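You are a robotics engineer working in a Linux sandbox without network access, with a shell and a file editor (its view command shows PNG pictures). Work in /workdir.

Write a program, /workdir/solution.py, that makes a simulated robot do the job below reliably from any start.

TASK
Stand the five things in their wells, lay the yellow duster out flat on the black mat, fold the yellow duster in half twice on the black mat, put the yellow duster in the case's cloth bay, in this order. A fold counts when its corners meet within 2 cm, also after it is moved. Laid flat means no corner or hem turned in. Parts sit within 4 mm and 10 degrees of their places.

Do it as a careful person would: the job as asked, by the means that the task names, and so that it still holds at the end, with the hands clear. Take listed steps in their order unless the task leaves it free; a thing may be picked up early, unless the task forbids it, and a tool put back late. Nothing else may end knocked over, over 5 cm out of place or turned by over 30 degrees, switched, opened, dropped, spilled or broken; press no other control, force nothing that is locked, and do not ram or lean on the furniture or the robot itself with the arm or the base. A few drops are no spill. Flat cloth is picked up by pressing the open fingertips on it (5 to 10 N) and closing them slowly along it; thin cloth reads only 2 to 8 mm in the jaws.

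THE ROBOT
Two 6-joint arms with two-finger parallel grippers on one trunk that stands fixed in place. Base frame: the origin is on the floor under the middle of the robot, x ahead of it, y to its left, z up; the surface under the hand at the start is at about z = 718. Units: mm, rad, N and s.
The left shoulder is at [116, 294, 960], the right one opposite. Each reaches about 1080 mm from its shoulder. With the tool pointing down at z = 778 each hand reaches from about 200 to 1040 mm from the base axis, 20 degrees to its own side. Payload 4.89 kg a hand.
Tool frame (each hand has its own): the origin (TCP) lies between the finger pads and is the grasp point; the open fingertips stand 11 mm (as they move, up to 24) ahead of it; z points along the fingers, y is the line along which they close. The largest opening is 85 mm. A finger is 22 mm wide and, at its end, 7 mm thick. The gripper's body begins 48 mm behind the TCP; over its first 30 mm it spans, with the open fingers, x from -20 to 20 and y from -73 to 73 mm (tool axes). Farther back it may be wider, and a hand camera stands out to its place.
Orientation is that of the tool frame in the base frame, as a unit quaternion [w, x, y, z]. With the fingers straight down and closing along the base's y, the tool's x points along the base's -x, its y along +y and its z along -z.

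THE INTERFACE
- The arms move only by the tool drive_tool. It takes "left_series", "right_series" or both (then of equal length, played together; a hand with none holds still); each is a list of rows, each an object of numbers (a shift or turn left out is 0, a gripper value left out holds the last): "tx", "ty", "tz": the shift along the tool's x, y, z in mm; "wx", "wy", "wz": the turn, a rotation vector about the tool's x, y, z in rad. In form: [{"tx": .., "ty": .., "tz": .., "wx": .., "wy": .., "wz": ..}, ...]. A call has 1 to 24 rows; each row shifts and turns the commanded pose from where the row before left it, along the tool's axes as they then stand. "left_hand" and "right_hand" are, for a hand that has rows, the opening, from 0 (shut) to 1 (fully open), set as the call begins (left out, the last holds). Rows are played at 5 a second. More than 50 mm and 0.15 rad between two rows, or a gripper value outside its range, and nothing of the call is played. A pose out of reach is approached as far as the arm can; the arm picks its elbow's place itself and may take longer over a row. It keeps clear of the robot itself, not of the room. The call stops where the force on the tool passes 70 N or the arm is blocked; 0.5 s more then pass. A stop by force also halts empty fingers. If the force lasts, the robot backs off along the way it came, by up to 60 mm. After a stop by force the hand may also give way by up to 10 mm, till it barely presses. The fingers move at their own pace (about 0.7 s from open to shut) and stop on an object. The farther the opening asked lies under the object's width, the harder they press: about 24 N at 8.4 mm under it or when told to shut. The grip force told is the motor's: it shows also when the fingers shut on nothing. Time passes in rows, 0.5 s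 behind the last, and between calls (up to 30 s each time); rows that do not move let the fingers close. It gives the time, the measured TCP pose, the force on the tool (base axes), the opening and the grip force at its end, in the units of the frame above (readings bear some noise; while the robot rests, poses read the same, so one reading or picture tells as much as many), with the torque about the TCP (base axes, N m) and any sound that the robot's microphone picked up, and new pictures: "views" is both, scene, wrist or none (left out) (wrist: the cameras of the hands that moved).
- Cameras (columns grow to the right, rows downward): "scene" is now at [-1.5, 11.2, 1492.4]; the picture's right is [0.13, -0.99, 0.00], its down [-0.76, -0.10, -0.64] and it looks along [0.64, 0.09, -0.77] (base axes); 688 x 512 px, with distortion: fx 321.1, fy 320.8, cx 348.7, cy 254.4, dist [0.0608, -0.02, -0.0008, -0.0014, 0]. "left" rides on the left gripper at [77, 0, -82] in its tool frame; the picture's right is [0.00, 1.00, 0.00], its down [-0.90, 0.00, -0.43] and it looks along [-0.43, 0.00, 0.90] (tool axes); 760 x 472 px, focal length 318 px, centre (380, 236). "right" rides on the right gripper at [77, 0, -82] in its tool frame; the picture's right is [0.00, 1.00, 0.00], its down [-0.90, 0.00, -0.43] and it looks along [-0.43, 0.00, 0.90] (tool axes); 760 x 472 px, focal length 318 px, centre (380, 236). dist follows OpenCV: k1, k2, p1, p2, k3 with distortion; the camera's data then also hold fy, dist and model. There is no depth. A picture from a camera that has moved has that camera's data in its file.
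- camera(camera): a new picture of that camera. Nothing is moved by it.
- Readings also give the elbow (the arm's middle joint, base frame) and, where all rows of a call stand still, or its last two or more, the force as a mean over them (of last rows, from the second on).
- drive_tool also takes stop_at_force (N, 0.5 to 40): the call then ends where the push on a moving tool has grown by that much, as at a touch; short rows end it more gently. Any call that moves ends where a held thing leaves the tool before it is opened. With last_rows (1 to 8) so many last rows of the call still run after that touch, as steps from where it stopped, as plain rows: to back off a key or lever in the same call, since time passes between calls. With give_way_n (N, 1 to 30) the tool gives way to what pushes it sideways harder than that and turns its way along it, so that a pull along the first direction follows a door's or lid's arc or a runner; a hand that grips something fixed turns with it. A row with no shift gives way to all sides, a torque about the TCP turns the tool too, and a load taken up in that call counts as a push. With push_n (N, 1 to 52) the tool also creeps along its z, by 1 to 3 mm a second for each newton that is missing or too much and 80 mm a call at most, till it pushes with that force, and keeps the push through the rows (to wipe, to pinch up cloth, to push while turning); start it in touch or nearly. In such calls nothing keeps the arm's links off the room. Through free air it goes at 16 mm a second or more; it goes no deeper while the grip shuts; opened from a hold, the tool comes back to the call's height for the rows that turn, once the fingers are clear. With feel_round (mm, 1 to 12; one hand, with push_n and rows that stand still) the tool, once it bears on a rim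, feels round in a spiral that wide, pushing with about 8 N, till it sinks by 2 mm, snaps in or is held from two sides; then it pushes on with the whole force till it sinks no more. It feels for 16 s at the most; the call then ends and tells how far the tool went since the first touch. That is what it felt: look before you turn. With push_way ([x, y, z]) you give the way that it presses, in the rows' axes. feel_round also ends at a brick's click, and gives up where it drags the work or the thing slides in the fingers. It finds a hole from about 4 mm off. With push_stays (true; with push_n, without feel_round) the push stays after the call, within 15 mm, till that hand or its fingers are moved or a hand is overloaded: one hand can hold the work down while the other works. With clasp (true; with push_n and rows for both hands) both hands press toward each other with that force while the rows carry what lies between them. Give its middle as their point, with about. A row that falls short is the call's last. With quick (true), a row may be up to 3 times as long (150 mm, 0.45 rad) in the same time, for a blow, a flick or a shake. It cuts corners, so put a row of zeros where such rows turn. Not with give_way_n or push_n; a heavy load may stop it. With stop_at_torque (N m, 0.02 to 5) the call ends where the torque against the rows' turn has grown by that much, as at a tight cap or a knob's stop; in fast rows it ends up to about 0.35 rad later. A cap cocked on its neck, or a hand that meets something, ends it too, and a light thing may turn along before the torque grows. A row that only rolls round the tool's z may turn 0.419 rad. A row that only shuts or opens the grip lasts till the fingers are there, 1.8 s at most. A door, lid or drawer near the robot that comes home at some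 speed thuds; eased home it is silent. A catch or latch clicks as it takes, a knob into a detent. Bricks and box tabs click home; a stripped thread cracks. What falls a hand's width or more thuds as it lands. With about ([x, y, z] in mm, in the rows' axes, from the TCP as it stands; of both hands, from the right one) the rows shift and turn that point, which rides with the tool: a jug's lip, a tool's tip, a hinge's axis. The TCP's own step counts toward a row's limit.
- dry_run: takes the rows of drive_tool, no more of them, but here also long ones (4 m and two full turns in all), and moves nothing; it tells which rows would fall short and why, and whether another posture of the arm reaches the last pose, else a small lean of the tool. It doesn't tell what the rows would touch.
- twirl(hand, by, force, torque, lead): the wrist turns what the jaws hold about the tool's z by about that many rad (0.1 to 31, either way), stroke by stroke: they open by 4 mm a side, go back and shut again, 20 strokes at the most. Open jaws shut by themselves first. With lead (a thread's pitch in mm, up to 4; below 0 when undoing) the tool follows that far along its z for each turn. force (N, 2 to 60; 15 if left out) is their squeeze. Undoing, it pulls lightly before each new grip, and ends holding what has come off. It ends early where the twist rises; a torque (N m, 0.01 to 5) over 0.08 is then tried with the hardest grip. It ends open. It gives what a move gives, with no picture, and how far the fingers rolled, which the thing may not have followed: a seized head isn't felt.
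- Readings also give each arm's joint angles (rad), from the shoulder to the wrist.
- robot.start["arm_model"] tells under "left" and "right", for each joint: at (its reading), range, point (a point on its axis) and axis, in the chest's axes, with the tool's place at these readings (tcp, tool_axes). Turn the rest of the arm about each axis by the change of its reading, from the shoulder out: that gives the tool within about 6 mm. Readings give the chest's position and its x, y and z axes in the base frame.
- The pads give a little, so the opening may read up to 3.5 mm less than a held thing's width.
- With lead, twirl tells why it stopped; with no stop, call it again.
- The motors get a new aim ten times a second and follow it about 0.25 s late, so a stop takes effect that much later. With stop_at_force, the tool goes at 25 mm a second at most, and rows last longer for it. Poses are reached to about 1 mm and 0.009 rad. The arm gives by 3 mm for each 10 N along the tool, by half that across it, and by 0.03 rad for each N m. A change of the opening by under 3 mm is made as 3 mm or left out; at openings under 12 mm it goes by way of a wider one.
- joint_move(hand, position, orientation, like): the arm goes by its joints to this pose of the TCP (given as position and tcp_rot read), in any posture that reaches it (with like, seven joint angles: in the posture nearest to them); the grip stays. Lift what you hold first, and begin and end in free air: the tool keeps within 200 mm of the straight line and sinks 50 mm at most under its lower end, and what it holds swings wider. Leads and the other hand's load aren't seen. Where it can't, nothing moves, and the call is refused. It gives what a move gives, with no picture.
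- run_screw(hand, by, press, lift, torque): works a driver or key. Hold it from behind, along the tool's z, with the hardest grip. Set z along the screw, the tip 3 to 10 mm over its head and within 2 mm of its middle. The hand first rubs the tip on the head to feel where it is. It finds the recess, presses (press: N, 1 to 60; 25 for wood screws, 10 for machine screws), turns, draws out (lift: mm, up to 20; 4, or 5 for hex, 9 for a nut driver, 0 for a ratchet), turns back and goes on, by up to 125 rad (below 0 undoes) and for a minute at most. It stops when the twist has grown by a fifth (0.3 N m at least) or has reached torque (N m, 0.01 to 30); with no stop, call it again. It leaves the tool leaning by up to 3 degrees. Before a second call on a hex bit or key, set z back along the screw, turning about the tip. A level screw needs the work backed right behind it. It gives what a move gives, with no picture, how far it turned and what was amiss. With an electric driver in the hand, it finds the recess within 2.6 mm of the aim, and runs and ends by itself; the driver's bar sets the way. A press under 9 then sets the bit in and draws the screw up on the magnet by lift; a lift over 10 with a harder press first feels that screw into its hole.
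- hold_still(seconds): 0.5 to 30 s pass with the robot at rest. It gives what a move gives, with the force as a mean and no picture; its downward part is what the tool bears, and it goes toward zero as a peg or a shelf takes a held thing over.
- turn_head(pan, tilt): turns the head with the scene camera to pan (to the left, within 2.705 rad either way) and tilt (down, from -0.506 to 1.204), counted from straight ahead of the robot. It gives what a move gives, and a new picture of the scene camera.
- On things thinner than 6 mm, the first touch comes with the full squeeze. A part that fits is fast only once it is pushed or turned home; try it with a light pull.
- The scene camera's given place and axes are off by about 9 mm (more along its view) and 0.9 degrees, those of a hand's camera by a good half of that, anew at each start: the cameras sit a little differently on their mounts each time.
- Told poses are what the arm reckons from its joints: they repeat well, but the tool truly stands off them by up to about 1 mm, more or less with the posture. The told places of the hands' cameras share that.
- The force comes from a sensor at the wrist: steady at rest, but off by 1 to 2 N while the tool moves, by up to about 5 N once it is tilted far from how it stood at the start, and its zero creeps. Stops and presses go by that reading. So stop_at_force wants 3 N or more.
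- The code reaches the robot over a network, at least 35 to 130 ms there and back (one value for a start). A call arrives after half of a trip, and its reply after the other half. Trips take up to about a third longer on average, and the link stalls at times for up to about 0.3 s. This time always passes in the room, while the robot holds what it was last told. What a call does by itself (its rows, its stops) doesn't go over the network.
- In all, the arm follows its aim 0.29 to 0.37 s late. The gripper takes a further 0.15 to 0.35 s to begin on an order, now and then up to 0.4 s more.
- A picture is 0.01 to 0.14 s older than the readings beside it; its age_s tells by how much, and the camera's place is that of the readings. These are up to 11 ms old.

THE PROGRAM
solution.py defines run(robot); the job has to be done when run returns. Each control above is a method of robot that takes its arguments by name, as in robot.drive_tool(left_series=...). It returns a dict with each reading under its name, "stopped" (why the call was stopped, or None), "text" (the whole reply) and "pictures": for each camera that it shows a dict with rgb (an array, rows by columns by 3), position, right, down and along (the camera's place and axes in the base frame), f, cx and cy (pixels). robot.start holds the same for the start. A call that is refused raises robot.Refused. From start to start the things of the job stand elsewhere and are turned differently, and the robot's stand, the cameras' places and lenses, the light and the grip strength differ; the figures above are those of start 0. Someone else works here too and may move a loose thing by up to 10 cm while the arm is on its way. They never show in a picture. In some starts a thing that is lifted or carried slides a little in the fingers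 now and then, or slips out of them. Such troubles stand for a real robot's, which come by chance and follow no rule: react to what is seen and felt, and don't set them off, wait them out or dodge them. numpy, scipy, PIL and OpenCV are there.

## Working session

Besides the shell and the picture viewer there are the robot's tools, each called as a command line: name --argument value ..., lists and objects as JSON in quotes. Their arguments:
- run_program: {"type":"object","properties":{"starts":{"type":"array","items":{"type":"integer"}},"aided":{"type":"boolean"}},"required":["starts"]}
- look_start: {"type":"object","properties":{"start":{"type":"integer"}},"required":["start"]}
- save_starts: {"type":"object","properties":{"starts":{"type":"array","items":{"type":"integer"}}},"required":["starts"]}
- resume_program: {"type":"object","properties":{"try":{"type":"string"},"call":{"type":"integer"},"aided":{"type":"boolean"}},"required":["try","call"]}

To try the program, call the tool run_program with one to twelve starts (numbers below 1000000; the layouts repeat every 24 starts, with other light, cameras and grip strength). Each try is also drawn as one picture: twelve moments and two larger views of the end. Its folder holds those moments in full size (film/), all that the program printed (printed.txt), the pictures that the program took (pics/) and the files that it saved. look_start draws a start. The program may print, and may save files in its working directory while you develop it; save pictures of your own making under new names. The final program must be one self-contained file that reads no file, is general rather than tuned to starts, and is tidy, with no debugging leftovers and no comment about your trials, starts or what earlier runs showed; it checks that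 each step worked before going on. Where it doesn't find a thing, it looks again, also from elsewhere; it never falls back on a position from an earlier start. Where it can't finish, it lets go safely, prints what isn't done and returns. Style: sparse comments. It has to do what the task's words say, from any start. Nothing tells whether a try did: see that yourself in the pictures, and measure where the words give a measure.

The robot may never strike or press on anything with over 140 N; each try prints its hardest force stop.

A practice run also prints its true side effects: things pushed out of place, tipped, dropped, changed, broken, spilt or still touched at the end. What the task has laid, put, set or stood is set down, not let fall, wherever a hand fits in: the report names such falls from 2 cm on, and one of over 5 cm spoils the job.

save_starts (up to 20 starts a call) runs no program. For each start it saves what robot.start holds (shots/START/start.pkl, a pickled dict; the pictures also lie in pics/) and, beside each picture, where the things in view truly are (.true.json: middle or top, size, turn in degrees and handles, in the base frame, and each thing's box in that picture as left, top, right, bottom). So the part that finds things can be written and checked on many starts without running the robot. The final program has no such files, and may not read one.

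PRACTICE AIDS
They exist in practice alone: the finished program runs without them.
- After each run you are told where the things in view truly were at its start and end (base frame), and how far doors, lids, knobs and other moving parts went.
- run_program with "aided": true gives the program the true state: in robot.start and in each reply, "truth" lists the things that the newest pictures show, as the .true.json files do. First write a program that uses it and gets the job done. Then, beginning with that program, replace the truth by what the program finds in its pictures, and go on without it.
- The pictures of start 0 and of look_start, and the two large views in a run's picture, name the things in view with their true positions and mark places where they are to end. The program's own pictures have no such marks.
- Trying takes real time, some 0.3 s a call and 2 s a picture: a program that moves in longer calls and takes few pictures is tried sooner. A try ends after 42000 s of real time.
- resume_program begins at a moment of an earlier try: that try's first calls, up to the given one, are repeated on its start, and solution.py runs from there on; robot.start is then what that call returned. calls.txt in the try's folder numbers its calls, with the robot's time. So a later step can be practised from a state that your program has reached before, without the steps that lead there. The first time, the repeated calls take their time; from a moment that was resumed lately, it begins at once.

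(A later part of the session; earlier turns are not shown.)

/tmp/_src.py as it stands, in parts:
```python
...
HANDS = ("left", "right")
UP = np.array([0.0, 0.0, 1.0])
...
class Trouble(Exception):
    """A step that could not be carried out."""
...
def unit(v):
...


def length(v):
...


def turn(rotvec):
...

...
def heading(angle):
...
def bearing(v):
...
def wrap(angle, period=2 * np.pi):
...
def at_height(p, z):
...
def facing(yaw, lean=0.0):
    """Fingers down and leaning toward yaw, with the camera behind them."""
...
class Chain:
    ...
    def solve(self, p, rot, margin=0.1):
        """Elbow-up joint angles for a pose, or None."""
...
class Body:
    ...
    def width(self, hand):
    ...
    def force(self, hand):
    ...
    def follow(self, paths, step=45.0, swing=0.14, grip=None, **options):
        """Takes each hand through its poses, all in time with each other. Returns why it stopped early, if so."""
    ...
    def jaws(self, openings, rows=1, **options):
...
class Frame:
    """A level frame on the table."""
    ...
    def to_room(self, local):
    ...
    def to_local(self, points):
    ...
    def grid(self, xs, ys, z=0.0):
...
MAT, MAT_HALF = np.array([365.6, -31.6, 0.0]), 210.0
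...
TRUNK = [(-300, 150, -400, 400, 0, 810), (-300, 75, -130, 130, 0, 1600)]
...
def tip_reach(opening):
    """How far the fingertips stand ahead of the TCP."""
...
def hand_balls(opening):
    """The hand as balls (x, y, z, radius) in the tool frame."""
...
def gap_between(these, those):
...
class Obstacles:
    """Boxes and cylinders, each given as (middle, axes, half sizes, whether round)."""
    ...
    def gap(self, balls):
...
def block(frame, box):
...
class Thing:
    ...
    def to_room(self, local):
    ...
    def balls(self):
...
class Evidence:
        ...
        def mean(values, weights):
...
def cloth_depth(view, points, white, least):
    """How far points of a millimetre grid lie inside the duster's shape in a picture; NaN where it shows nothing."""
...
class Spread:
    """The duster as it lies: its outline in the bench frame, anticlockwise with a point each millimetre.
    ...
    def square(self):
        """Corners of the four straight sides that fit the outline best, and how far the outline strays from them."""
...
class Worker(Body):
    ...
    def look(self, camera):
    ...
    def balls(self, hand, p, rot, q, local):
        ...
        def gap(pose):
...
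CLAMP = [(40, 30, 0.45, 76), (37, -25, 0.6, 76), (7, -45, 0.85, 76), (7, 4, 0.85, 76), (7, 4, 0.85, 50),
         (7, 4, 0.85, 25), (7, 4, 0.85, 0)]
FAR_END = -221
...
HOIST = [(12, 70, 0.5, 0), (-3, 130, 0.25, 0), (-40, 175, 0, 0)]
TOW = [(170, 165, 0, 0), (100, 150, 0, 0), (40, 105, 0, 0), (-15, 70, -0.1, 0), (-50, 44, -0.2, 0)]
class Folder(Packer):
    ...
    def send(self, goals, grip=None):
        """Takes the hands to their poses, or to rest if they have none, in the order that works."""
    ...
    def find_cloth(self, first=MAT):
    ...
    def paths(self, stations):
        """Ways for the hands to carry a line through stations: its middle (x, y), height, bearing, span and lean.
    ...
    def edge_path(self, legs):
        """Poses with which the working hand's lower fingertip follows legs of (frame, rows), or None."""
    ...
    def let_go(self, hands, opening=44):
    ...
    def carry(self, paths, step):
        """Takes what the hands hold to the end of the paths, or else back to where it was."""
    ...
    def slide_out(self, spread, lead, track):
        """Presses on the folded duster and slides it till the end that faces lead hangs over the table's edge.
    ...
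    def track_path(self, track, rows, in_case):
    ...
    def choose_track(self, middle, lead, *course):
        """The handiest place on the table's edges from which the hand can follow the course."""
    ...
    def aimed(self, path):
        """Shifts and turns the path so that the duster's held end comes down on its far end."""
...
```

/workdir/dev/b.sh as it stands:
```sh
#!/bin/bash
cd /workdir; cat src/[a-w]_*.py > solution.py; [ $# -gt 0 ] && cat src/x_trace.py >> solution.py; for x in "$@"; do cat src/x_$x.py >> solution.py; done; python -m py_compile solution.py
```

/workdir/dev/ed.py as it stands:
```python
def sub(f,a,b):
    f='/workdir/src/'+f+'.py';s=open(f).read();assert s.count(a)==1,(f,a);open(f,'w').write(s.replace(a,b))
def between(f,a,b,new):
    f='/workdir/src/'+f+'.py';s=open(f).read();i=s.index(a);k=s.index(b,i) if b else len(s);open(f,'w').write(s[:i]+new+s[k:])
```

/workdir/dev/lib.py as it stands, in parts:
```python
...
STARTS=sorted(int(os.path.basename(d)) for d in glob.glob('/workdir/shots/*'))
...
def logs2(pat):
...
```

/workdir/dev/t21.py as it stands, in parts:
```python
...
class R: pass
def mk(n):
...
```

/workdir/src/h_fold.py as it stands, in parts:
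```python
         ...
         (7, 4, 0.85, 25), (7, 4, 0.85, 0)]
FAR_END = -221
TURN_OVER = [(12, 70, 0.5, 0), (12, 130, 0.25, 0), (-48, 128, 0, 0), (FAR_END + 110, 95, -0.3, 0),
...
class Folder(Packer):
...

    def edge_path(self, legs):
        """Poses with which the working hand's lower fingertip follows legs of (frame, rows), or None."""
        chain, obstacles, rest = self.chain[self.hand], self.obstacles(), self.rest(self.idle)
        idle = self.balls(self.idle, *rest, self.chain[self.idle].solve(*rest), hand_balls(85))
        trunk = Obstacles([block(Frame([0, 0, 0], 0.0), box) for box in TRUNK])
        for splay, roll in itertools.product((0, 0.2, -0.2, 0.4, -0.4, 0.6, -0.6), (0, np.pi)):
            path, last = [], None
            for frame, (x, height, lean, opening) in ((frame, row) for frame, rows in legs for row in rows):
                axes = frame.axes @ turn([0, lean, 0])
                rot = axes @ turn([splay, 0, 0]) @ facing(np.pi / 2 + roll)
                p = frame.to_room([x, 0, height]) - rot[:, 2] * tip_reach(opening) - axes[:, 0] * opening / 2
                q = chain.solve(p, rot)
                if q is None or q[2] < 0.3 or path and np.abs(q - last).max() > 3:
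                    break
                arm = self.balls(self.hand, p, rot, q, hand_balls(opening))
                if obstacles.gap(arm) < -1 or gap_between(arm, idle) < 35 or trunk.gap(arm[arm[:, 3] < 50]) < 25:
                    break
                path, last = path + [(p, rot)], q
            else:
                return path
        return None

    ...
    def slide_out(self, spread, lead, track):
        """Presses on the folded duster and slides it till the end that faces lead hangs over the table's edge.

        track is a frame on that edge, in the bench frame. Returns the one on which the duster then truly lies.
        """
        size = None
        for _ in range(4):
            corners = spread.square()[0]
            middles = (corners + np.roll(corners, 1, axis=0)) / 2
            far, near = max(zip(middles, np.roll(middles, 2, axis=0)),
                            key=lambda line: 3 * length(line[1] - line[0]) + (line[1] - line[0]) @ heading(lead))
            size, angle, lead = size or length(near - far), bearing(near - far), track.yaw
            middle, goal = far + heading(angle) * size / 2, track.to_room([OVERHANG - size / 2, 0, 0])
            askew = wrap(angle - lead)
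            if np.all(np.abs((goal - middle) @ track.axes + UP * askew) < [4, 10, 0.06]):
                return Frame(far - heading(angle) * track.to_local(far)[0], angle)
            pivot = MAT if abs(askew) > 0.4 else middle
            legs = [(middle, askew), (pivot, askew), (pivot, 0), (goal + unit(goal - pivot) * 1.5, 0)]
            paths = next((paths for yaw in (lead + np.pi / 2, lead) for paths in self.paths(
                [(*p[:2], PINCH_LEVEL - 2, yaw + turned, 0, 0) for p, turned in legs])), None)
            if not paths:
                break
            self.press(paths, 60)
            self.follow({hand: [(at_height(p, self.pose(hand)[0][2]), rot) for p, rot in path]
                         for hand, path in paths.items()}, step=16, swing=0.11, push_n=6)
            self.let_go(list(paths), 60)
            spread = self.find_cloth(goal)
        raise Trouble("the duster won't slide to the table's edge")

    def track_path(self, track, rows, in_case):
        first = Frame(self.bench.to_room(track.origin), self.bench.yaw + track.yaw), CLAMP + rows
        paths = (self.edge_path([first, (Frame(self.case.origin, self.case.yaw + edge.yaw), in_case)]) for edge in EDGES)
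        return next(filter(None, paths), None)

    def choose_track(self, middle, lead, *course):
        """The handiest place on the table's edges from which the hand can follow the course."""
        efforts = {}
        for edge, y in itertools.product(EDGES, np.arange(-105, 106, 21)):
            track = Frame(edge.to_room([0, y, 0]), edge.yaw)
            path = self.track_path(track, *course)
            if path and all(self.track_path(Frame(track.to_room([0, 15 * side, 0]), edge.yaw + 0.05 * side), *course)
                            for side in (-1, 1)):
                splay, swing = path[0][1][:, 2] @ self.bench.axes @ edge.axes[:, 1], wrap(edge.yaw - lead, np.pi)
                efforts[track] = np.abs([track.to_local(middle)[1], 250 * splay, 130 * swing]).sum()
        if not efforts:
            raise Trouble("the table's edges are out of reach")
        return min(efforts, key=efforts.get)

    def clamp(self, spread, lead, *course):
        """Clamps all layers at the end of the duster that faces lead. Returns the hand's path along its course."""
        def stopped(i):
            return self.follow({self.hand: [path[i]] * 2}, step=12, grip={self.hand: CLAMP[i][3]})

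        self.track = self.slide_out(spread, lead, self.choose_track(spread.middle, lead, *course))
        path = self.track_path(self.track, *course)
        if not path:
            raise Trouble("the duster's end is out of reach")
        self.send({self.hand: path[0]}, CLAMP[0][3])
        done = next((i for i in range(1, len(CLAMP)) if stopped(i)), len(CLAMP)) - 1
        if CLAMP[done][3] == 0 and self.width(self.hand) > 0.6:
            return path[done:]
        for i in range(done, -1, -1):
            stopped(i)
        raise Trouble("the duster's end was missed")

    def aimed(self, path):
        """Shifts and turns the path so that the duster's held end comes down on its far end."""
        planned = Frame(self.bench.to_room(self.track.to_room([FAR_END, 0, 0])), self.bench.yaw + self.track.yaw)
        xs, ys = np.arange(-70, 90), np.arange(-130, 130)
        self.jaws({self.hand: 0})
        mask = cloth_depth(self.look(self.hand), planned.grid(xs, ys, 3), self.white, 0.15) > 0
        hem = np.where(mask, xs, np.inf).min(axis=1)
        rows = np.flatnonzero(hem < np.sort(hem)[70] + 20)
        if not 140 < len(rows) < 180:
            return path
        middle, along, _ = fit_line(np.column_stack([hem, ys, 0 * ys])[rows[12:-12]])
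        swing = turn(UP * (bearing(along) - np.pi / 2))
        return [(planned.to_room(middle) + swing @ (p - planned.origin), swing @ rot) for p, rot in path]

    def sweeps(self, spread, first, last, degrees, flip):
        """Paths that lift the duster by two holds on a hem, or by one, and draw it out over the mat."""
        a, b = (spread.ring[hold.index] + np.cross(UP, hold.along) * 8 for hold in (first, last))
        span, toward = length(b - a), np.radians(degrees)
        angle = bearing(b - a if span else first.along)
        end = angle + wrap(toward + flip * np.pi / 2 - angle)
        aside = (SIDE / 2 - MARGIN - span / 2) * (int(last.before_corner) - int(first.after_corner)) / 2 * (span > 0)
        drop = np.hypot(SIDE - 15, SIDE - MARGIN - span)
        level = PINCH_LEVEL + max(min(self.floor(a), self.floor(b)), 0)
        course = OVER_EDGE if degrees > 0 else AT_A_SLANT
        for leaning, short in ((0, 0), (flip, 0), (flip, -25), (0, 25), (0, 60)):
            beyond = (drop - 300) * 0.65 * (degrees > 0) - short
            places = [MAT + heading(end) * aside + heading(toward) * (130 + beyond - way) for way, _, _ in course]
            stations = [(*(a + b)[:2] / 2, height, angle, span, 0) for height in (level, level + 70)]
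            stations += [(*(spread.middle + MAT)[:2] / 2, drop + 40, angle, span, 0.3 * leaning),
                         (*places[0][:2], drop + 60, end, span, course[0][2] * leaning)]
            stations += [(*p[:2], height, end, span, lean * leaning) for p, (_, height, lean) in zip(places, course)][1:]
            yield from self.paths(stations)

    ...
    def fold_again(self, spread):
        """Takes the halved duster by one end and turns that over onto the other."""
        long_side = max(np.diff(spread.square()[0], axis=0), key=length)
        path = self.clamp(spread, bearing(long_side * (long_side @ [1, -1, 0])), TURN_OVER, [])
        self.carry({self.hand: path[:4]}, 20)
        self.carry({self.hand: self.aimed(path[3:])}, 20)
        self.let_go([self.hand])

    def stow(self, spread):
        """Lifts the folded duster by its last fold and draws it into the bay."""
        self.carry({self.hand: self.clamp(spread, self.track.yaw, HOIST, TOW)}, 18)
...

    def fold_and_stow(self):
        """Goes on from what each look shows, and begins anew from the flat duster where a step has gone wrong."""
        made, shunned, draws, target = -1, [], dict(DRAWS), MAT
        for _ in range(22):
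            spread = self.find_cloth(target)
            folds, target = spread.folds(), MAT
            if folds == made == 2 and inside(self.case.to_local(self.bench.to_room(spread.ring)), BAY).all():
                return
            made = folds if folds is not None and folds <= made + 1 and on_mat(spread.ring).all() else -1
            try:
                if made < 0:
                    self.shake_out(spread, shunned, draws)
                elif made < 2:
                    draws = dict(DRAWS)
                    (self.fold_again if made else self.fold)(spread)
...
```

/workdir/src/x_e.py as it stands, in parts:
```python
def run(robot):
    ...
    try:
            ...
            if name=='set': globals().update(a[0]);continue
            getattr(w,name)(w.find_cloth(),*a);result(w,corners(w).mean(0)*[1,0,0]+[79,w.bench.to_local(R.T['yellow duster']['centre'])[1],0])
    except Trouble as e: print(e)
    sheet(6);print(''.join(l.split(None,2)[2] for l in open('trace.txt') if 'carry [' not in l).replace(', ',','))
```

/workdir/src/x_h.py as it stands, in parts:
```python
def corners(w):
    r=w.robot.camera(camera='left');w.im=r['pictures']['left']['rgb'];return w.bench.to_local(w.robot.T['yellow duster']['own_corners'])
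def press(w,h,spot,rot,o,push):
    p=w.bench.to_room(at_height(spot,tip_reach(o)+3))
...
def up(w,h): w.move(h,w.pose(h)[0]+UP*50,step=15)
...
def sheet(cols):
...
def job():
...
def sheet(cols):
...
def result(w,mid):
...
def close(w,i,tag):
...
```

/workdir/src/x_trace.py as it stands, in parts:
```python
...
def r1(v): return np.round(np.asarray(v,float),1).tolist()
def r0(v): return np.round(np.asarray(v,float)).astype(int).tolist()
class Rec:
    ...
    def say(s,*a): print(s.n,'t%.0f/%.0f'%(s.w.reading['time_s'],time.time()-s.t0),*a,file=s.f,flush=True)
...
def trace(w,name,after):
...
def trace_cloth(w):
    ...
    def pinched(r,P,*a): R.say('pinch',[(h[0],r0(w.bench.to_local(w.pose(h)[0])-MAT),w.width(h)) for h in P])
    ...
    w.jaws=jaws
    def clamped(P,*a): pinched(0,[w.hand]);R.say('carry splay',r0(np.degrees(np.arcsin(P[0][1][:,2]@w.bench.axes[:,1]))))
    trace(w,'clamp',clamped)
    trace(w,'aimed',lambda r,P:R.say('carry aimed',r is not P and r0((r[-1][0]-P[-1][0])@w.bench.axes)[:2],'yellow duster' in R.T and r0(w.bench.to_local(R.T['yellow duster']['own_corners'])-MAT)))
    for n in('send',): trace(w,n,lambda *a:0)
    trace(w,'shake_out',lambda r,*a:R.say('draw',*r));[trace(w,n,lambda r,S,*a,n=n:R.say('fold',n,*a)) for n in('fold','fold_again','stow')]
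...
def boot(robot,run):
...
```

View /workdir/dev/m1.png

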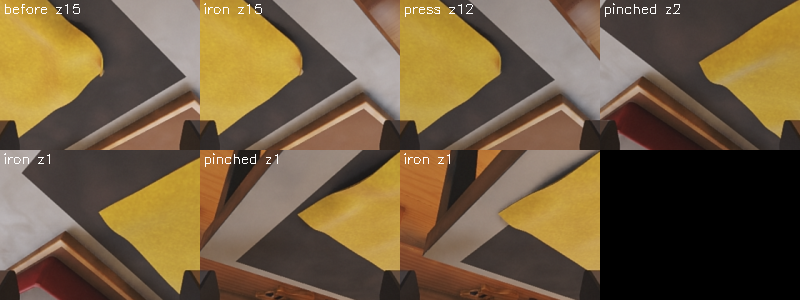

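```bash
cd /workdir; cat >> src/x_h.py <<'E'
def stroke(w,c,u,pin,z=3.5,push=0):
    for hs,ya,yb in itertools.product((HANDS,HANDS[::-1]),(0,1,2,3),(1,-1)):
        a=(w.bench.to_room(at_height(pin,24)),facing(ya*np.pi/2));ub=w.bench.axes@u
        rot=turn(np.cross(UP,ub)*.2)@facing(bearing(ub)+yb*np.pi/2);B=[(w.bench.to_room(at_height(c+u*d,hh))-rot[:,2]*24,rot) for d,hh in((-40,50),(-40,z+1.4),(8,z+1.4),(30,z+1.4),(30,50))]
        qa=w.chain[hs[1]].solve(*a);qb=[w.chain[hs[0]].solve(*b) for b in B]
        if qa is not None and all(q is not None for q in qb) and gap_between(w.balls(hs[1],*a,qa,hand_balls(60)),w.balls(hs[0],*B[1],qb[1],hand_balls(0)))>40: break
    else: print('no reach');return
    w.send({hs[1]:(a[0]+UP*50,a[1]),hs[0]:B[0]},60);w.jaws({hs[0]:0})
    w.follow({hs[1]:[(a[0]+UP*6,a[1]),a,a]},step=15);w.jaws({hs[1]:60},rows=3,push_n=8,push_stays=True)
    w.follow({hs[0]:B[1:3]},step=10)
    if push: w.jaws({hs[0]:0},rows=10,push_n=push)
    print('under',r0(corners(w)),w.force(hs[0]));w.follow({hs[0]:B[3:]},step=10);up(w,hs[1]);w.send({})
E
cat > src/x_e2.py <<'E'
def run(robot):
    run,i=job();R,w=boot(robot,run)
    def dia(i): C=corners(w);return C[i],unit(at_height(C[i]-C.mean(0),0))
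    for z,push in((3.5,0),(2.5,10)):
        c,u=dia(i);stroke(w,c,u,c-u*260,z,push);close(w,i,'stroke')
    sheet(4)
E
dev/b.sh h e2; rm -f dev/shots.pkl; echo "073_start3008 1" > dev/which; python dev/mock.py 073_start3008 190 2>&1 | tail -3 | cut -c1-200
```

```text
under [[515, -215, 1], [214, -204, 15], [205, 96, 2], [513, 96, 5]] [ 0.1  0.1 -0.7]
stroke [214, -204, 15]; under [[515, -215, 1], [214, -204, 15], [205, 96, 2], [513, 96, 5]] [ 0.1  0.1 -0.7]
stroke [214, -204, 15]; 
```

resume_program --try "073_start3008" --call 190 --aided true

```text
start 3008: the program ran to its end; ended at 512 s after 38 calls; force stops 0; side effects: none; picture: runs/075_start3008/film.png
truly, at the start (base frame, mm): brass slide middle [916.0, 573.0, 752.0], turned 122.0 degrees; fret paste tin middle [745.0, 400.0, 754.0], turned -136.0 degrees; pocket tuner middle [822.0, 425.0, 757.0], turned 30.0 degrees; gloss cleaner bottle middle [898.0, 470.0, 776.0], turned 37.0 degrees; string oil bottle middle [625.0, 233.0, 768.0], turned -177.0 degrees; yellow duster middle [650.0, -35.0, 740.0], its own corners [[575.0, -93.0, 723.0], [655.0, -34.0, 726.0], [780.0, 25.0, 723.0], [629.0, -103.0, 723.0]], 30% lying open; black mat top [618.0, -60.0, 722.0], turned 50.0 degrees; case's cloth bay top [880.0, 196.0, 739.0], turned -130.0 degrees; coiled lead middle [929.0, -450.0, 1132.0], turned -40.0 degrees; coiled lead middle [911.0, -317.0, 1282.0], turned -130.0 degrees; care case job board middle [881.0, 287.0, 728.0], turned -130.0 degrees
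truly, at the end (base frame, mm): yellow duster middle [580.0, -1.0, 726.0], its own corners [[372.0, -32.0, 723.0], [566.0, 51.0, 724.0], [794.0, 41.0, 725.0], [605.0, -197.0, 724.0]], 80% lying open; black mat top [618.0, -60.0, 722.0], turned 50.0 degrees; case's cloth bay top [880.0, 196.0, 739.0], turned -130.0 degrees; care case job board middle [881.0, 287.0, 728.0], turned -130.0 degrees; care case middle [925.0, 249.0, 750.0], turned -130.0 degrees
073_start3008 1
under [[486, -215, 1], [185, -235, 12], [193, 58, 3], [502, 85, 1]] [ 1.4 -4.1 -0.4]
stroke [344, -101, 5]; under [[500, -236, 1], [324, -130, 4], [180, 48, 3], [481, 69, 1]] [-2.   2.2 10.8]
stroke [314, -144, 2];
```

```bash
cd /workdir; cat > dev/t40.py <<'E'
import sys,re,ast,glob,numpy as np,collections
out=[]
for d in sorted(sum([glob.glob('/workdir/runs/%s_*'%r) for r in sys.argv[1:]],[])):
  F=None;P=None;dr=None;carried=False
  for l in open(d+'/trace.txt'):
    p=l.split(None,2)[2].strip()
    if p.startswith('pinch'): P=ast.literal_eval(p[6:])
    if p.startswith('draw'): dr=p[5:]
    if p.startswith('carry ['): carried=True
    if p.startswith('cloth'):
        m=re.match(r'cloth (\d+) (\S+) area (\S+) stray (\S+) (\[.*?\]) (.*)',p);T=ast.literal_eval(m[6])
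        if not T: continue
        C=np.array(T[0],float);a=float(m[3])
        if F is not None and dr and carried and a>.93:
            for i in range(4):
                ds=[np.linalg.norm(F[i][:2]-q[:2]) for h,q,wd in P];k=int(np.argmin(ds))
                out.append((fa,F[i][2],C[i][2],ds[k],P[k][2],int(dr.split()[0]),int(dr.split()[1])))
        F,fa=C,a;P=dr=None;carried=False
o=np.array(out);held=o[:,3]<60
def s(t,m): print(t,m.sum(),'P(z>=12) %.2f'%np.mean(o[m,2]>=12),'P(z>=16) %.2f'%np.mean(o[m,2]>=16))
for t,h in(('held',held),('free',~held)):
    for t2,b in(('low',o[:,1]<8),('high',o[:,1]>=8)):
        s(t+' flat '+t2,h&b&(o[:,0]>.85))
    s(t+' crumpled',h&(o[:,0]<=.85))
    for dr in(90,180,-90):
        for fl in(1,-1):
            m=h&(o[:,5]==dr)&(o[:,6]==fl)&(o[:,1]<8)
            if m.sum()>5: s('   low %d %d'%(dr,fl),m)
for lo,hi in((0,30),(30,34),(34,45),(45,70),(70,120)): s('dist %d'%lo,(o[:,3]>=lo)&(o[:,3]<hi)&(o[:,1]<8))
E
python dev/t40.py 037 051 073
```

```text
held flat low 123 P(z>=12) 0.15 P(z>=16) 0.08
held flat high 58 P(z>=12) 0.60 P(z>=16) 0.40
held crumpled 124 P(z>=12) 0.19 P(z>=16) 0.11
   low 90 1 51 P(z>=12) 0.00 P(z>=16) 0.00
   low 90 -1 11 P(z>=12) 0.73 P(z>=16) 0.45
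   low 180 1 54 P(z>=12) 0.06 P(z>=16) 0.02
   low 180 -1 22 P(z>=12) 0.64 P(z>=16) 0.36
   low -90 1 69 P(z>=12) 0.04 P(z>=16) 0.03
free flat low 127 P(z>=12) 0.09 P(z>=16) 0.06
free flat high 72 P(z>=12) 0.46 P(z>=16) 0.33
free crumpled 136 P(z>=12) 0.18 P(z>=16) 0.08
   low 90 1 55 P(z>=12) 0.02 P(z>=16) 0.00
   low 90 -1 19 P(z>=12) 0.26 P(z>=16) 0.21
   low 180 1 54 P(z>=12) 0.09 P(z>=16) 0.04
   low 180 -1 20 P(z>=12) 0.40 P(z>=16) 0.20
   low -90 1 81 P(z>=12) 0.11 P(z>=16) 0.06
dist 0 20 P(z>=12) 0.30 P(z>=16) 0.25
dist 30 113 P(z>=12) 0.14 P(z>=16) 0.07
dist 34 48 P(z>=12) 0.08 P(z>=16) 0.02
dist 45 35 P(z>=12) 0.11 P(z>=16) 0.09
dist 70 22 P(z>=12) 0.18 P(z>=16) 0.09
```

```bash
cd /workdir && cat >> src/x_h.py <<'E'
def pat(w,c,u,push=5,rows=((-22,12),(3,10),(8,4))):
    c=at_height(c,0);P=next(w.paths([(*(c+u*d)[:2],z+24.2,bearing(u)+np.pi/2,0,0) for d,z in((rows[0][0],60),*rows)]));h=list(P)[0]
    w.send({h:P[h][0]},0);w.follow({h:[q for q in P[h] for _ in(0,1)]},step=8);print('over',r0(corners(w)),end=' ');w.jaws({h:0},rows=4,push_n=push);print('under',r0(corners(w)));up(w,h);w.send({})
E
cat > src/x_e2.py <<'E'
def run(robot):
    run,i=job();R,w=boot(robot,run)
    def dia(i): C=corners(w);return C[i],unit(at_height(C[i]-C.mean(0),0))
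    c,u=dia(i)
    for push in(5,20):
        pat(w,c,u,push);close(w,i,'pat')
    sheet(4)
E
dev/b.sh h e2; rm -f dev/shots.pkl; echo "073_start3008 1" > dev/which; python dev/mock.py 073_start3008 190 2>&1 | tail -1 | cut -c1-200
```

```text
pat [214, -204, 15]; 
```

resume_program --try "073_start3008" --call 190 --aided true

```text
start 3008: the program ran to its end; ended at 488 s after 32 calls; force stops 0; side effects: none; picture: runs/076_start3008/film.png
truly, at the start (base frame, mm): brass slide middle [916.0, 573.0, 752.0], turned 122.0 degrees; fret paste tin middle [745.0, 400.0, 754.0], turned -136.0 degrees; pocket tuner middle [822.0, 425.0, 757.0], turned 30.0 degrees; gloss cleaner bottle middle [898.0, 470.0, 776.0], turned 37.0 degrees; string oil bottle middle [625.0, 233.0, 768.0], turned -177.0 degrees; yellow duster middle [650.0, -35.0, 740.0], its own corners [[575.0, -93.0, 723.0], [655.0, -34.0, 726.0], [780.0, 25.0, 723.0], [629.0, -103.0, 723.0]], 30% lying open; black mat top [618.0, -60.0, 722.0], turned 50.0 degrees; case's cloth bay top [880.0, 196.0, 739.0], turned -130.0 degrees; coiled lead middle [929.0, -450.0, 1132.0], turned -40.0 degrees; coiled lead middle [911.0, -317.0, 1282.0], turned -130.0 degrees; care case job board middle [881.0, 287.0, 728.0], turned -130.0 degrees
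truly, at the end (base frame, mm): brass slide middle [965.0, 313.0, 776.0], turned 69.0 degrees; fret paste tin middle [1010.0, 368.0, 766.0], turned -146.0 degrees; pocket tuner middle [940.0, 388.0, 769.0], turned 50.0 degrees; gloss cleaner bottle middle [1070.0, 319.0, 788.0], turned 46.0 degrees; string oil bottle middle [1024.0, 266.0, 780.0], turned -175.0 degrees; yellow duster middle [598.0, -39.0, 723.0], its own corners [[381.0, -55.0, 723.0], [583.0, 175.0, 735.0], [819.0, -22.0, 724.0], [618.0, -256.0, 727.0]], 99% lying open; black mat top [618.0, -60.0, 722.0], turned 50.0 degrees; case's cloth bay top [880.0, 196.0, 739.0], turned -130.0 degrees; care case job board middle [881.0, 287.0, 728.0], turned -130.0 degrees; care case middle [925.0, 249.0, 750.0], turned -130.0 degrees
073_start3008 1
over [[515, -215, 1], [208, -217, 2], [205, 96, 2], [513, 96, 5]] under [[515, -215, 1], [208, -217, 0], [205, 96, 2], [513, 96, 5]]
pat [209, -212, 13]; over [[515, -215, 1], [208, -217, 3], [205, 96, 2], [513, 96, 5]] under [[515, -215, 1], [208, -217, 0], [205, 96, 2], [513, 96, 5]]
pat [209, -212, 13];
```

```bash
cd /workdir; python - <<'E'
exec(open('dev/ed.py').read())
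between('h_fold','FAR_END = ','HOIST = ','''FAR_END = -232
TURN_OVER = [(12, 60, 0.35, 0), (0, 125, 0, 0), (-60, 125, -0.2, 0), (FAR_END + 110, 95, -0.8, 0),
             (FAR_END + 50, 45, -0.95, 0), (FAR_END + 25, 18, -0.95, 0)]
''')
sub('h_fold','''            far, near = max(zip(middles, np.roll(middles, 2, axis=0)),
                            key=lambda line: 3 * length(line[1] - line[0]) + (line[1] - line[0]) @ heading(lead))
''','''            far, near = max(zip(middles, np.roll(middles, 2, axis=0)),
                            key=lambda line: unit(line[1] - line[0]) @ heading(lead))
''')
between('h_fold','    def aimed(','    def sweeps','''    def aimed(self, path):
        """Shifts the path so that the duster's held end comes down on its far end."""
        planned = Frame(self.bench.to_room(self.track.to_room([FAR_END, 0, 0])), self.bench.yaw + self.track.yaw)
        xs = np.arange(-50, 90)
        self.jaws({self.hand: 0})
        depth = cloth_depth(self.look(self.hand), planned.grid(xs, np.arange(-100, 100), 3), self.white, 0.15)[40:-40]
        hem = xs[np.nonzero((depth[:, :-1] < 0) & (depth[:, 1:] > 0))[1]] + 0.5
        return [(p + planned.axes[:, 0] * np.median(hem), rot) for p, rot in path] if len(hem) > 40 else path

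''')
sub('h_fold','''20)
        self.let_go([self.hand])

    def stow''','''20)
        self.let_go([self.hand], 16)

    def stow''')
sub('x_e',"getattr(w,name)(w.find_cloth(),*a);result(w,corners(w).mean(0)*[1,0,0]+[79,w.bench.to_local(R.T['yellow duster']['centre'])[1],0])","""mid=lambda:(corners(w),w.bench.to_local(R.T['yellow duster']['centre']))[1]
            if name=='pat': c=corners(w).mean(0);pat(w,c,unit(at_height(c-mid(),0)),5,((-30,25),(-10,12),(-8,8)))
            else: getattr(w,name)(w.find_cloth(),*a)
            result(w,mid())""")
sub('x_e',"if 'carry [' not in l","if 'carry [' not in l and ' cloth ' not in l")
E
python dev/t35.py; dev/b.sh h e; rm -f dev/shots.pkl; echo "073_start3006 [('fold_again',),('pat',),('stow',)]" > dev/which;python dev/mock.py 073_start3006 276 2>&1 | grep -v '^ ' | cut -c1-200
```

```text
none 5 flip 0
none 5 flip -1.5707963267948966
none 11 flip 0
none 11 flip -1.5707963267948966
none 13 flip 0
none 13 flip -1.5707963267948966
none 19 flip 0
none 19 flip -1.5707963267948966
none 35 flip 0
none 35 flip -1.5707963267948966
none 43 flip 0
none 43 flip -1.5707963267948966
none 44 flip 0
none 44 flip -1.5707963267948966
none 59 flip 0
none 59 flip -1.5707963267948966
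none 67 flip 0
none 67 flip -1.5707963267948966
none 68 flip 0
none 68 flip -1.5707963267948966
none 116 flip 0
none 116 flip -1.5707963267948966
none 1004 flip 0
none 1004 flip -1.5707963267948966
none 2011 flip 0
none 2011 flip -1.5707963267948966
none 2012 flip 0
none 2012 flip -1.5707963267948966
none 2027 flip 0
none 2027 flip -1.5707963267948966
none 2029 flip 0
none 2029 flip -1.5707963267948966
none 2035 flip 0
none 2035 flip -1.5707963267948966
('flip', 0) 71 same edge 68.0 splay [ 0.  0.  0. 23.] time 2.0
('stow', 0) 88 same edge 68.0 splay [ 0. 11. 23. 23.] time 4.0
('flip', -2) 71 same edge 48.0 splay [ 0. 17. 23. 34.] time 2.0
('stow', -2) 88 same edge 88.0 splay [11. 11. 23. 34.] time 4.0
073_start3006 [('fold_again',),('pat',),('stow',)]
the duster won't slide to the table's edge
Traceback (most recent call last):
ValueError: need at least one array to concatenate
```

resume_program --try "073_start3006" --call 276 --aided true

```text
start 3006: the program ran to its end; ended at 836 s after 118 calls; force stops 0; side effects: none; picture: runs/077_start3006/film.png
truly, at the start (base frame, mm): brass slide middle [748.0, 344.0, 759.0], turned 105.0 degrees; fret paste tin middle [751.0, 439.0, 749.0], turned -124.0 degrees; pocket tuner middle [972.0, 607.0, 740.0], turned 58.0 degrees; gloss cleaner bottle middle [616.0, 314.0, 772.0], turned 50.0 degrees; string oil bottle middle [837.0, 454.0, 763.0], turned 14.0 degrees; yellow duster middle [569.0, 52.0, 736.0], its own corners [[507.0, -15.0, 718.0], [573.0, 61.0, 729.0], [674.0, 140.0, 718.0], [564.0, -18.0, 719.0]], 29% lying open; black mat top [590.0, 17.0, 717.0], turned 44.0 degrees; case's cloth bay top [874.0, 249.0, 734.0], turned -136.0 degrees
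truly, at the end (base frame, mm): brass slide middle [969.0, 359.0, 771.0], turned 156.0 degrees; fret paste tin middle [1020.0, 410.0, 761.0], turned -154.0 degrees; pocket tuner middle [951.0, 434.0, 764.0], turned 44.0 degrees; string oil bottle middle [1024.0, 306.0, 775.0], turned 36.0 degrees; yellow duster middle [871.0, 249.0, 739.0], its own corners [[756.0, 247.0, 735.0], [758.0, 244.0, 737.0], [777.0, 269.0, 735.0], [776.0, 258.0, 735.0]], 28% lying open; black mat top [590.0, 17.0, 717.0], turned 44.0 degrees; case's cloth bay top [874.0, 249.0, 734.0], turned -136.0 degrees; care case job board middle [883.0, 340.0, 723.0], turned -136.0 degrees; care case middle [924.0, 298.0, 745.0], turned -136.0 degrees; coiled lead middle [865.0, -399.0, 1127.0], turned -46.0 degrees
truly, parts that move: cassette winder crank turns from 0 (shut) to 360 (open) degrees: -0 at the start, -0 to -0 on the way, -0 at the end
073_start3006 [('fold_again',),('pat',),('stow',)]
END [[348, -90, 2], [351, -87, 1], [357, -82, 16], [361, -84, 12]] [6.5, 18.5]
over [[348, -90, 2], [351, -87, 1], [355, -83, 8], [360, -85, 7]] under [[348, -90, 1], [351, -87, 1], [355, -83, 3], [360, -85, 2]]
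END [[348, -90, 2], [351, -87, 1], [356, -82, 14], [361, -84, 11]] [6.2, 16.9]
END [[86, -80, 18], [87, -76, 20], [56, -81, 18], [64, -74, 18]] [11.0, 31.5]
pinch [('l',[247,20,21],2.8)]
carry splay 0
carry clamp [[-70,-56,3],[-66,-56,2],[251,-51,-3],[246,-53,-1]]
carry aimed [-9,0] [[-17,-57,3],[-14,-56,2],[190,-40,138],[184,-46,122]]
fold fold_again
pinch [('l',[248,20,20],12.7)]
carry splay 1
carry clamp [[91,-58,2],[94,-57,1],[103,-52,14],[105,-54,10]]
fold stow
```

View /workdir/dev/m1.png

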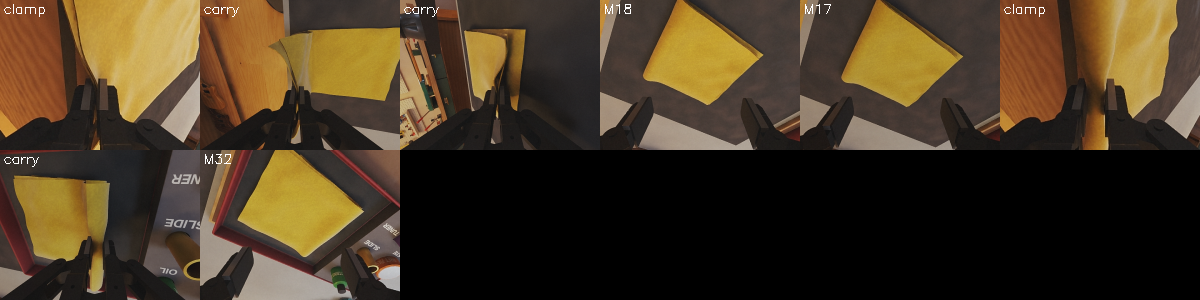

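```bash
cd /workdir; python - <<'E'
exec(open('dev/ed.py').read())
between('h_fold','FAR_END = ','HOIST = ','''FAR_END = -225
TURN_OVER = [(12, 70, 0.5, 0), (10, 130, 0.2, 0), (-50, 128, 0, 0), (FAR_END + 110, 95, -0.3, 0),
             (FAR_END + 54, 55, -0.3, 0), (FAR_END + 32, 26, -0.3, 0)]
''')
between('h_fold','    def edge_path(','    def press','''    def fingertip_paths(self, hand, aside, splays, legs):
        """Ways for a hand's lower fingertip to follow legs of (frame, rows), as splay, poses and the arm's balls."""
        chain, obstacles = self.chain[hand], self.obstacles()
        trunk = Obstacles([block(Frame([0, 0, 0], 0.0), box) for box in TRUNK])
        for splay, roll in itertools.product(splays, (0, np.pi)):
            path, arms, last = [], [], None
            for frame, (x, height, lean, opening) in ((frame, row) for frame, rows in legs for row in rows):
                axes = frame.axes @ turn([0, lean, 0])
                rot = axes @ turn([-splay, 0, 0]) @ facing(np.pi / 2 + roll)
                p = frame.to_room([x, aside, height]) - rot[:, 2] * tip_reach(opening) - axes[:, 0] * opening / 2
                q = chain.solve(p, rot, margin=0.06)
                if q is None or q[2] < 0.3 or path and np.abs(q - last).max() > 3:
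                    break
                arm = self.balls(hand, p, rot, q, hand_balls(opening))
                if obstacles.gap(arm) < -1 or trunk.gap(arm[arm[:, 3] < 50]) < 25:
                    break
                path, arms, last = path + [(p, rot)], arms + [arm], q
            else:
                yield abs(splay), {hand: path}, arms

    def track_paths(self, track, span, rows, in_case):
        """The least splay and the paths with which one hand, or two that are span apart, clamp and carry the cloth."""
        def courses():
            first = Frame(self.bench.to_room(track.origin), self.bench.yaw + track.yaw), CLAMP + rows
            for side, edge in zip((-1, 1), EDGES):
                legs = [first, (Frame(self.case.origin, self.case.yaw + edge.yaw), in_case)]
                if span:
                    yield [self.fingertip_paths(hand, sign * span / 2, sign * np.array([0.3, 0.45, 0.62]), legs)
                           for hand, sign in zip(HANDS, (side, -side))]
                else:
                    yield [self.fingertip_paths(self.hand, 0, np.arange(-0.6, 0.7, 0.2), legs),
                           [(0, {}, itertools.repeat(idle))]]

        rest = self.rest(self.idle)
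        idle = self.balls(self.idle, *rest, self.chain[self.idle].solve(*rest), hand_balls(85))
        pairs = (pair for options in courses() for pair in itertools.product(*options))
        for first, second in sorted(pairs, key=lambda pair: pair[0][0] + pair[1][0]):
            if all(gap_between(*arms) > 32 for arms in zip(first[2], second[2])):
                return first[0] + second[0], first[1] | second[1]
        return np.inf, None

''')
between('h_fold','    def track_path(','    def sweeps','''    def choose_track(self, middle, lead, *course):
        """The handiest place on the table's edges from which the course can be followed, or None."""
        efforts = {Frame(edge.to_room([0, y, 0]), edge.yaw): abs(edge.to_local(middle)[1] - y) + 130 * swing
                   for edge in EDGES for swing in [abs(wrap(edge.yaw - lead, np.pi))] for y in np.arange(-105, 106, 21)}
        best, least = None, np.inf
        for track in sorted(efforts, key=efforts.get):
            effort = efforts[track] + (efforts[track] < least and 200 * self.track_paths(track, *course)[0])
            nearby = (Frame(track.to_room([0, 10 * side, 0]), track.yaw + 0.04 * side) for side in (-1, 1))
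            if effort < least and all(self.track_paths(other, *course)[1] for other in nearby):
                best, least = track, effort
        return best

    def clamp(self, spread, lead, spans, *course):
        """Clamps all layers at the end of the duster that faces lead. Returns the paths along the course."""
        def stopped(i):
            return self.follow({hand: [path[i]] * 2 for hand, path in paths.items()}, step=12,
                               grip=dict.fromkeys(paths, CLAMP[i][3]))

        for span in spans:
            track = self.choose_track(spread.middle, lead, span, *course)
            if track:
                break
        else:
            raise Trouble("the table's edges are out of reach")
        self.track = self.slide_out(spread, lead, track)
        paths = next(filter(None, (self.track_paths(self.track, span, *course)[1] for span in spans)), None)
        if not paths:
            raise Trouble("the duster's end is out of reach")
        self.send({hand: path[0] for hand, path in paths.items()}, CLAMP[0][3])
        done = next((i for i in range(1, len(CLAMP)) if stopped(i)), len(CLAMP)) - 1
        if CLAMP[done][3] == 0 and all(self.width(hand) > 0.6 for hand in paths):
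            return {hand: path[done:] for hand, path in paths.items()}
        for i in range(done, -1, -1):
            stopped(i)
        raise Trouble("the duster's end was missed")

    def far_end_shift(self):
        """How far the end that lies on the mat has been drawn beyond its planned place."""
        planned = Frame(self.bench.to_room(self.track.to_room([FAR_END, 0, 0])), self.bench.yaw + self.track.yaw)
        xs = np.arange(-50, 90)
        self.jaws({self.hand: 0})
        depth = cloth_depth(self.look(self.hand), planned.grid(xs, np.arange(-100, 100), 3), self.white, 0.15)[40:-40]
        hem = xs[np.nonzero((depth[:, :-1] < 0) & (depth[:, 1:] > 0))[1]] + 0.5
        return planned.axes[:, 0] * (np.median(hem) if len(hem) > 40 else 0)

''')
between('h_fold',"        path = self.clamp(spread, bearing(",'    def fold_and_stow','''        paths = self.clamp(spread, bearing(long_side * (long_side @ [1, -1, 0])), (120, 0), TURN_OVER, [])
        self.carry({hand: path[:4] for hand, path in paths.items()}, 20)
        shift = self.far_end_shift()
        self.carry({hand: [(p + shift, rot) for p, rot in path[3:]] for hand, path in paths.items()}, 20)
        self.let_go(list(paths), 36)

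    def stow(self, spread):
        """Lifts the folded duster by its last fold and draws it into the bay."""
        self.carry(self.clamp(spread, self.track.yaw, (0,), HOIST, TOW), 18)
        self.let_go([self.hand])

''')
between('x_trace',"    def clamped(","    for n in('send'",'''    def clamped(P,*a): pinched(0,P);R.say('carry splay',round(np.degrees(w.track.yaw)),[r0(np.degrees(np.arcsin(p[0][1][:,2]@w.bench.axes@w.track.axes[:,1]))) for p in P.values()])
    trace(w,'clamp',clamped)
    trace(w,'far_end_shift',lambda r:R.say('carry aimed',r1(r@w.bench.axes@w.track.axes[:,0]),'yellow duster' in R.T and r0(w.track.to_local(w.bench.to_local(R.T['yellow duster']['own_corners'])))))
''')
E
cat > dev/t35.py <<'E'
__name__='x';exec(open('/workdir/dev/t21.py').read())
res=[]
for n in STARTS[int(sys.argv[1])::2]:
    w=mk(n);t0=time.time();t=w.choose_track(MAT+[0,30,0],0,120,TURN_OVER,[]);res.append((n,-1 if t is None else t.yaw!=0,time.time()-t0,w.track_paths(t,120,TURN_OVER,[])[0] if t else 0))
v=np.array(res);print('none',v[v[:,1]<0,0],'front',v[v[:,1]>0,0],'time',v[:,2].max().round(),np.percentile(v[:,3],[25,50,75,100]))
E
python dev/t35.py 0 & python dev/t35.py 1; wait; dev/b.sh h e; rm -f dev/shots.pkl; echo "073_start3006 [('fold_again',),('stow',)]" > dev/which;python dev/mock.py 073_start3006 276 2>&1 | grep -v '^ ' | cut -c1-200
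```

```text
none [   1.    5.   11.   13.   19.   25.   43.   67.  100.  116. 1003. 1009. 2005. 2009. 2011. 2027. 2029. 2035.] front [] time 1.0 [0.   0.6  0.75 0.75]
none [   2.   16.   20.   35.   44.   59.   68.  107. 1004. 2002. 2012. 2018. 2022. 2034.] front [] time 1.0 [0.   0.6  0.75 0.9 ]
073_start3006 [('fold_again',),('stow',)]
the duster won't slide to the table's edge
Traceback (most recent call last):
ValueError: need at least one array to concatenate
```

resume_program --try "073_start3006" --call 276 --aided true

```text
start 3006: the program ran to its end; ended at 807 s after 99 calls; force stops 0; side effects: none; picture: runs/078_start3006/film.png
truly, at the start (base frame, mm): brass slide middle [748.0, 344.0, 759.0], turned 105.0 degrees; fret paste tin middle [751.0, 439.0, 749.0], turned -124.0 degrees; pocket tuner middle [972.0, 607.0, 740.0], turned 58.0 degrees; gloss cleaner bottle middle [616.0, 314.0, 772.0], turned 50.0 degrees; string oil bottle middle [837.0, 454.0, 763.0], turned 14.0 degrees; yellow duster middle [569.0, 52.0, 736.0], its own corners [[507.0, -15.0, 718.0], [573.0, 61.0, 729.0], [674.0, 140.0, 718.0], [564.0, -18.0, 719.0]], 29% lying open; black mat top [590.0, 17.0, 717.0], turned 44.0 degrees; case's cloth bay top [874.0, 249.0, 734.0], turned -136.0 degrees
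truly, at the end (base frame, mm): brass slide middle [969.0, 359.0, 771.0], turned 156.0 degrees; fret paste tin middle [1020.0, 410.0, 761.0], turned -154.0 degrees; pocket tuner middle [951.0, 434.0, 764.0], turned 44.0 degrees; string oil bottle middle [1024.0, 306.0, 775.0], turned 36.0 degrees; yellow duster middle [874.0, 254.0, 739.0], its own corners [[763.0, 249.0, 742.0], [766.0, 248.0, 744.0], [774.0, 260.0, 735.0], [775.0, 246.0, 735.0]], 26% lying open; black mat top [590.0, 17.0, 717.0], turned 44.0 degrees; case's cloth bay top [874.0, 249.0, 734.0], turned -136.0 degrees; care case job board middle [883.0, 340.0, 723.0], turned -136.0 degrees; care case middle [924.0, 298.0, 745.0], turned -136.0 degrees; coiled lead middle [865.0, -399.0, 1127.0], turned -46.0 degrees
073_start3006 [('fold_again',),('stow',)]
END [[365, -31, 3], [368, -30, 1], [367, -21, 13], [368, -21, 10]] [3.7, 14.8]
END [[79, -76, 25], [78, -74, 27], [64, -77, 18], [73, -66, 18]] [14.0, 17.1]
pinch [('l',[245,15,21],2.8),('r',[246,153,20],3.2)]
carry splay -1 [17,-26]
carry clamp [[-68,5,2],[-65,7,1],[244,8,19],[242,9,19]]
carry aimed 2.5 [[-221,-83,3],[-218,-82,2],[-49,-73,147],[-51,-73,144]]
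fold fold_again
pinch [('l',[247,82,21],5.2)]
carry splay -1 [0]
carry clamp [[95,1,2],[97,3,1],[97,12,14],[97,11,10]]
fold stow
```

```bash
cd /workdir; cp src/h_fold.py dev/h_fold_twohand.py; sed -n '/^def logs2/,$p' dev/lib.py | head -12; cat > dev/t41.py <<'E'
import sys,re,ast,glob,numpy as np,collections
out=collections.defaultdict(list)
for d in sorted(sum([glob.glob('/workdir/runs/%s_*'%r) for r in sys.argv[1:]],[])):
  F=None;H=[[] for _ in range(4)]
  for l in open(d+'/trace.txt'):
    p=l.split(None,2)[2].strip()
    if p.startswith('pinch') and F is not None:
        P=ast.literal_eval(p[6:])
        for i in range(4): H[i].append(len(P) if min(np.linalg.norm(F[i][:2]-q[1][:2]) for q in P)<42 else 0)
    if p.startswith('cloth'):
        m=re.match(r'cloth (\d+) (\S+) area (\S+) stray (\S+) (\[.*?\]) (.*)',p);T=ast.literal_eval(m[6])
        if not T: continue
        F=np.array(T[0],float)
        if float(m[3])>.95:
            for i in range(4): out['last' if H[i][-1] else 'free','single' if 1 in H[i][:-1] else 'pair' if 2 in H[i][:-1] else 'never'].append(int(F[i][2]))
            break
for k,v in sorted(out.items()): print(k,sorted(v))
E
python dev/t41.py 037 051 073; cat > dev/t42.py <<'E'
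exec(open('/workdir/dev/lib.py').read())
for name,V,F,white,T in logs2('073_*'):
    if name.split('_')[1] in'11:5 11:6 11:27 11:28 3006:10 3006:11 3007:19 3007:20 3009:7 3009:8 5:18 5:19'.split():
        S=Spread(V(),F,white);c=S.square()[0];C=F.to_local(T['own_corners']);u=np.array([1,0,0]) if np.ptp(C[:,0])>200 else np.array([0,-1,0]);v=np.cross(UP,u)
        C=C[np.argsort(C@u)];t=C[2:].mean(0)-C[:2].mean(0);c=c[np.argsort(c@v)];ang=lambda d:round(np.degrees(np.arctan((d@v)/(d@u))),1)
        r=S.ring-C[:2].mean(0);prof=lambda s:[int(round(f((r@v)[np.abs(r@u-x)<3]))) for f in[s] for x in range(15,265,40)]
        print(name,'true',ang(t),'hem',ang(c[1]-c[0]),'crease',ang(c[3]-c[2]),prof(min),prof(max))
E
python dev/t42.py
```

```text
def logs2(pat):
    for d in sorted(glob.glob('/workdir/runs/'+pat),key=lambda d:(d.split('_start')[0],int(d.split('start')[1]))):
        if not os.path.exists(d+'/log2.pkl'): continue
        D=pickle.load(open(d+'/log2.pkl','rb'));F=Frame(*D['bench'])
        for k in sorted({r.get('k',0) for r in D['log']}-{0}):
            rs=[r for r in D['log'] if r.get('k')==k];T={t['name']:t for r in rs for t in r.get('truth',[])}
            yield d.split('/')[-1].replace('start','')+':%d'%k,lambda rs=rs:[View(p,D['mount'][c],tool_of(r,c),r[c+'_width']) for r in rs for c,p in r['pictures'].items() if c!='scene'][-3:],F,D['white'],T.get('yellow duster')
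def offline(run,k):
    D=pickle.load(open('/workdir/runs/%s/log2.pkl'%run,'rb'))
    class R: pass
    r=R();r.start=D['start'];w=Folder(r);w.bench=w.case=Frame(*D['bench']);w.mount=D['mount'];w.white=D['white'];w.hand=D['hand'];w.idle=HANDS[w.hand=='left']
    rs=[r for r in D['log'] if r.get('k')==k];w.reading=rs[-1]
('free', 'never') [0, 0, 0, 0, 1, 1, 1, 1, 1, 1, 1, 1, 1, 1, 1, 1, 1, 1, 1, 2, 2, 2, 2, 2, 2, 2, 2, 3, 3, 3, 4, 4, 6, 8, 9, 13, 14, 15, 16]
('free', 'pair') [1, 1, 1, 1, 1, 2, 2, 2, 2, 5, 6, 13, 33]
('free', 'single') [1, 1, 1, 1, 1, 1, 2, 2, 3, 3, 3, 3, 5, 6, 6, 7, 7, 12, 13, 16, 18]
('last', 'never') [1, 1, 1, 1, 1, 1, 1, 1, 1, 1, 1, 2, 2, 3, 3, 3, 3, 14, 15]
('last', 'pair') [0, 1, 1, 1, 1, 1, 2, 2, 2, 6, 10, 11, 12, 15]
('last', 'single') [1, 1, 1, 1, 2, 2, 2, 2, 2, 4, 4, 4, 5, 16]
073_5:18 true 0.3 hem -0.3 crease -0.1 [-1, -2, -4, -5, -6, -5, -3] [156, 155, 155, 154, 152, 151, 155]
073_5:19 true 3.1 hem 1.4 crease 1.1 [-1, 0, 0, 0, 1, 3, 6] [157, 157, 158, 158, 156, 160, 165]
073_11:5 true 0.3 hem 0.3 crease 0.8 [-1, -3, -3, -3, -4, -3, -2] [156, 155, 154, 154, 155, 156, 158]
073_11:6 true 0.7 hem 0.3 crease 0.6 [-4, -4, -5, -4, -5, -4, -2] [154, 152, 152, 153, 153, 154, 156]
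073_11:27 true 0.8 hem 0.7 crease 0.3 [-1, 0, -1, -1, -1, 0, 1] [160, 160, 160, 160, 160, 159, 160]
073_11:28 true 2.2 hem 1.2 crease 0.7 [-3, -1, 0, 1, 1, 2, 4] [159, 158, 159, 159, 160, 160, 162]
073_3006:10 true 0.5 hem 0.6 crease 0.4 [-1, -1, -2, -1, -1, 0, 1] [158, 157, 157, 157, 157, 158, 159]
073_3006:11 true 0.6 hem 0.3 crease 0.4 [-2, -1, -2, -2, -1, -1, 0] [157, 156, 156, 157, 157, 158, 158]
073_3007:19 true -0.1 hem -0.5 crease -0.0 [0, -1, -2, -2, -3, -3, -3] [159, 157, 156, 156, 155, 156, 157]
073_3007:20 true 0.3 hem -0.1 crease 0.3 [-1, 0, 0, 0, -1, 0, -1] [158, 157, 157, 158, 158, 158, 160]
073_3009:7 true -0.2 hem -0.4 crease -0.5 [0, -1, -3, -3, -4, -5, -3] [158, 157, 155, 155, 154, 153, 155]
073_3009:8 true -0.4 hem -1.2 crease -1.0 [0, -1, -3, -4, -4, -5, -5] [157, 156, 155, 155, 154, 153, 153]
```

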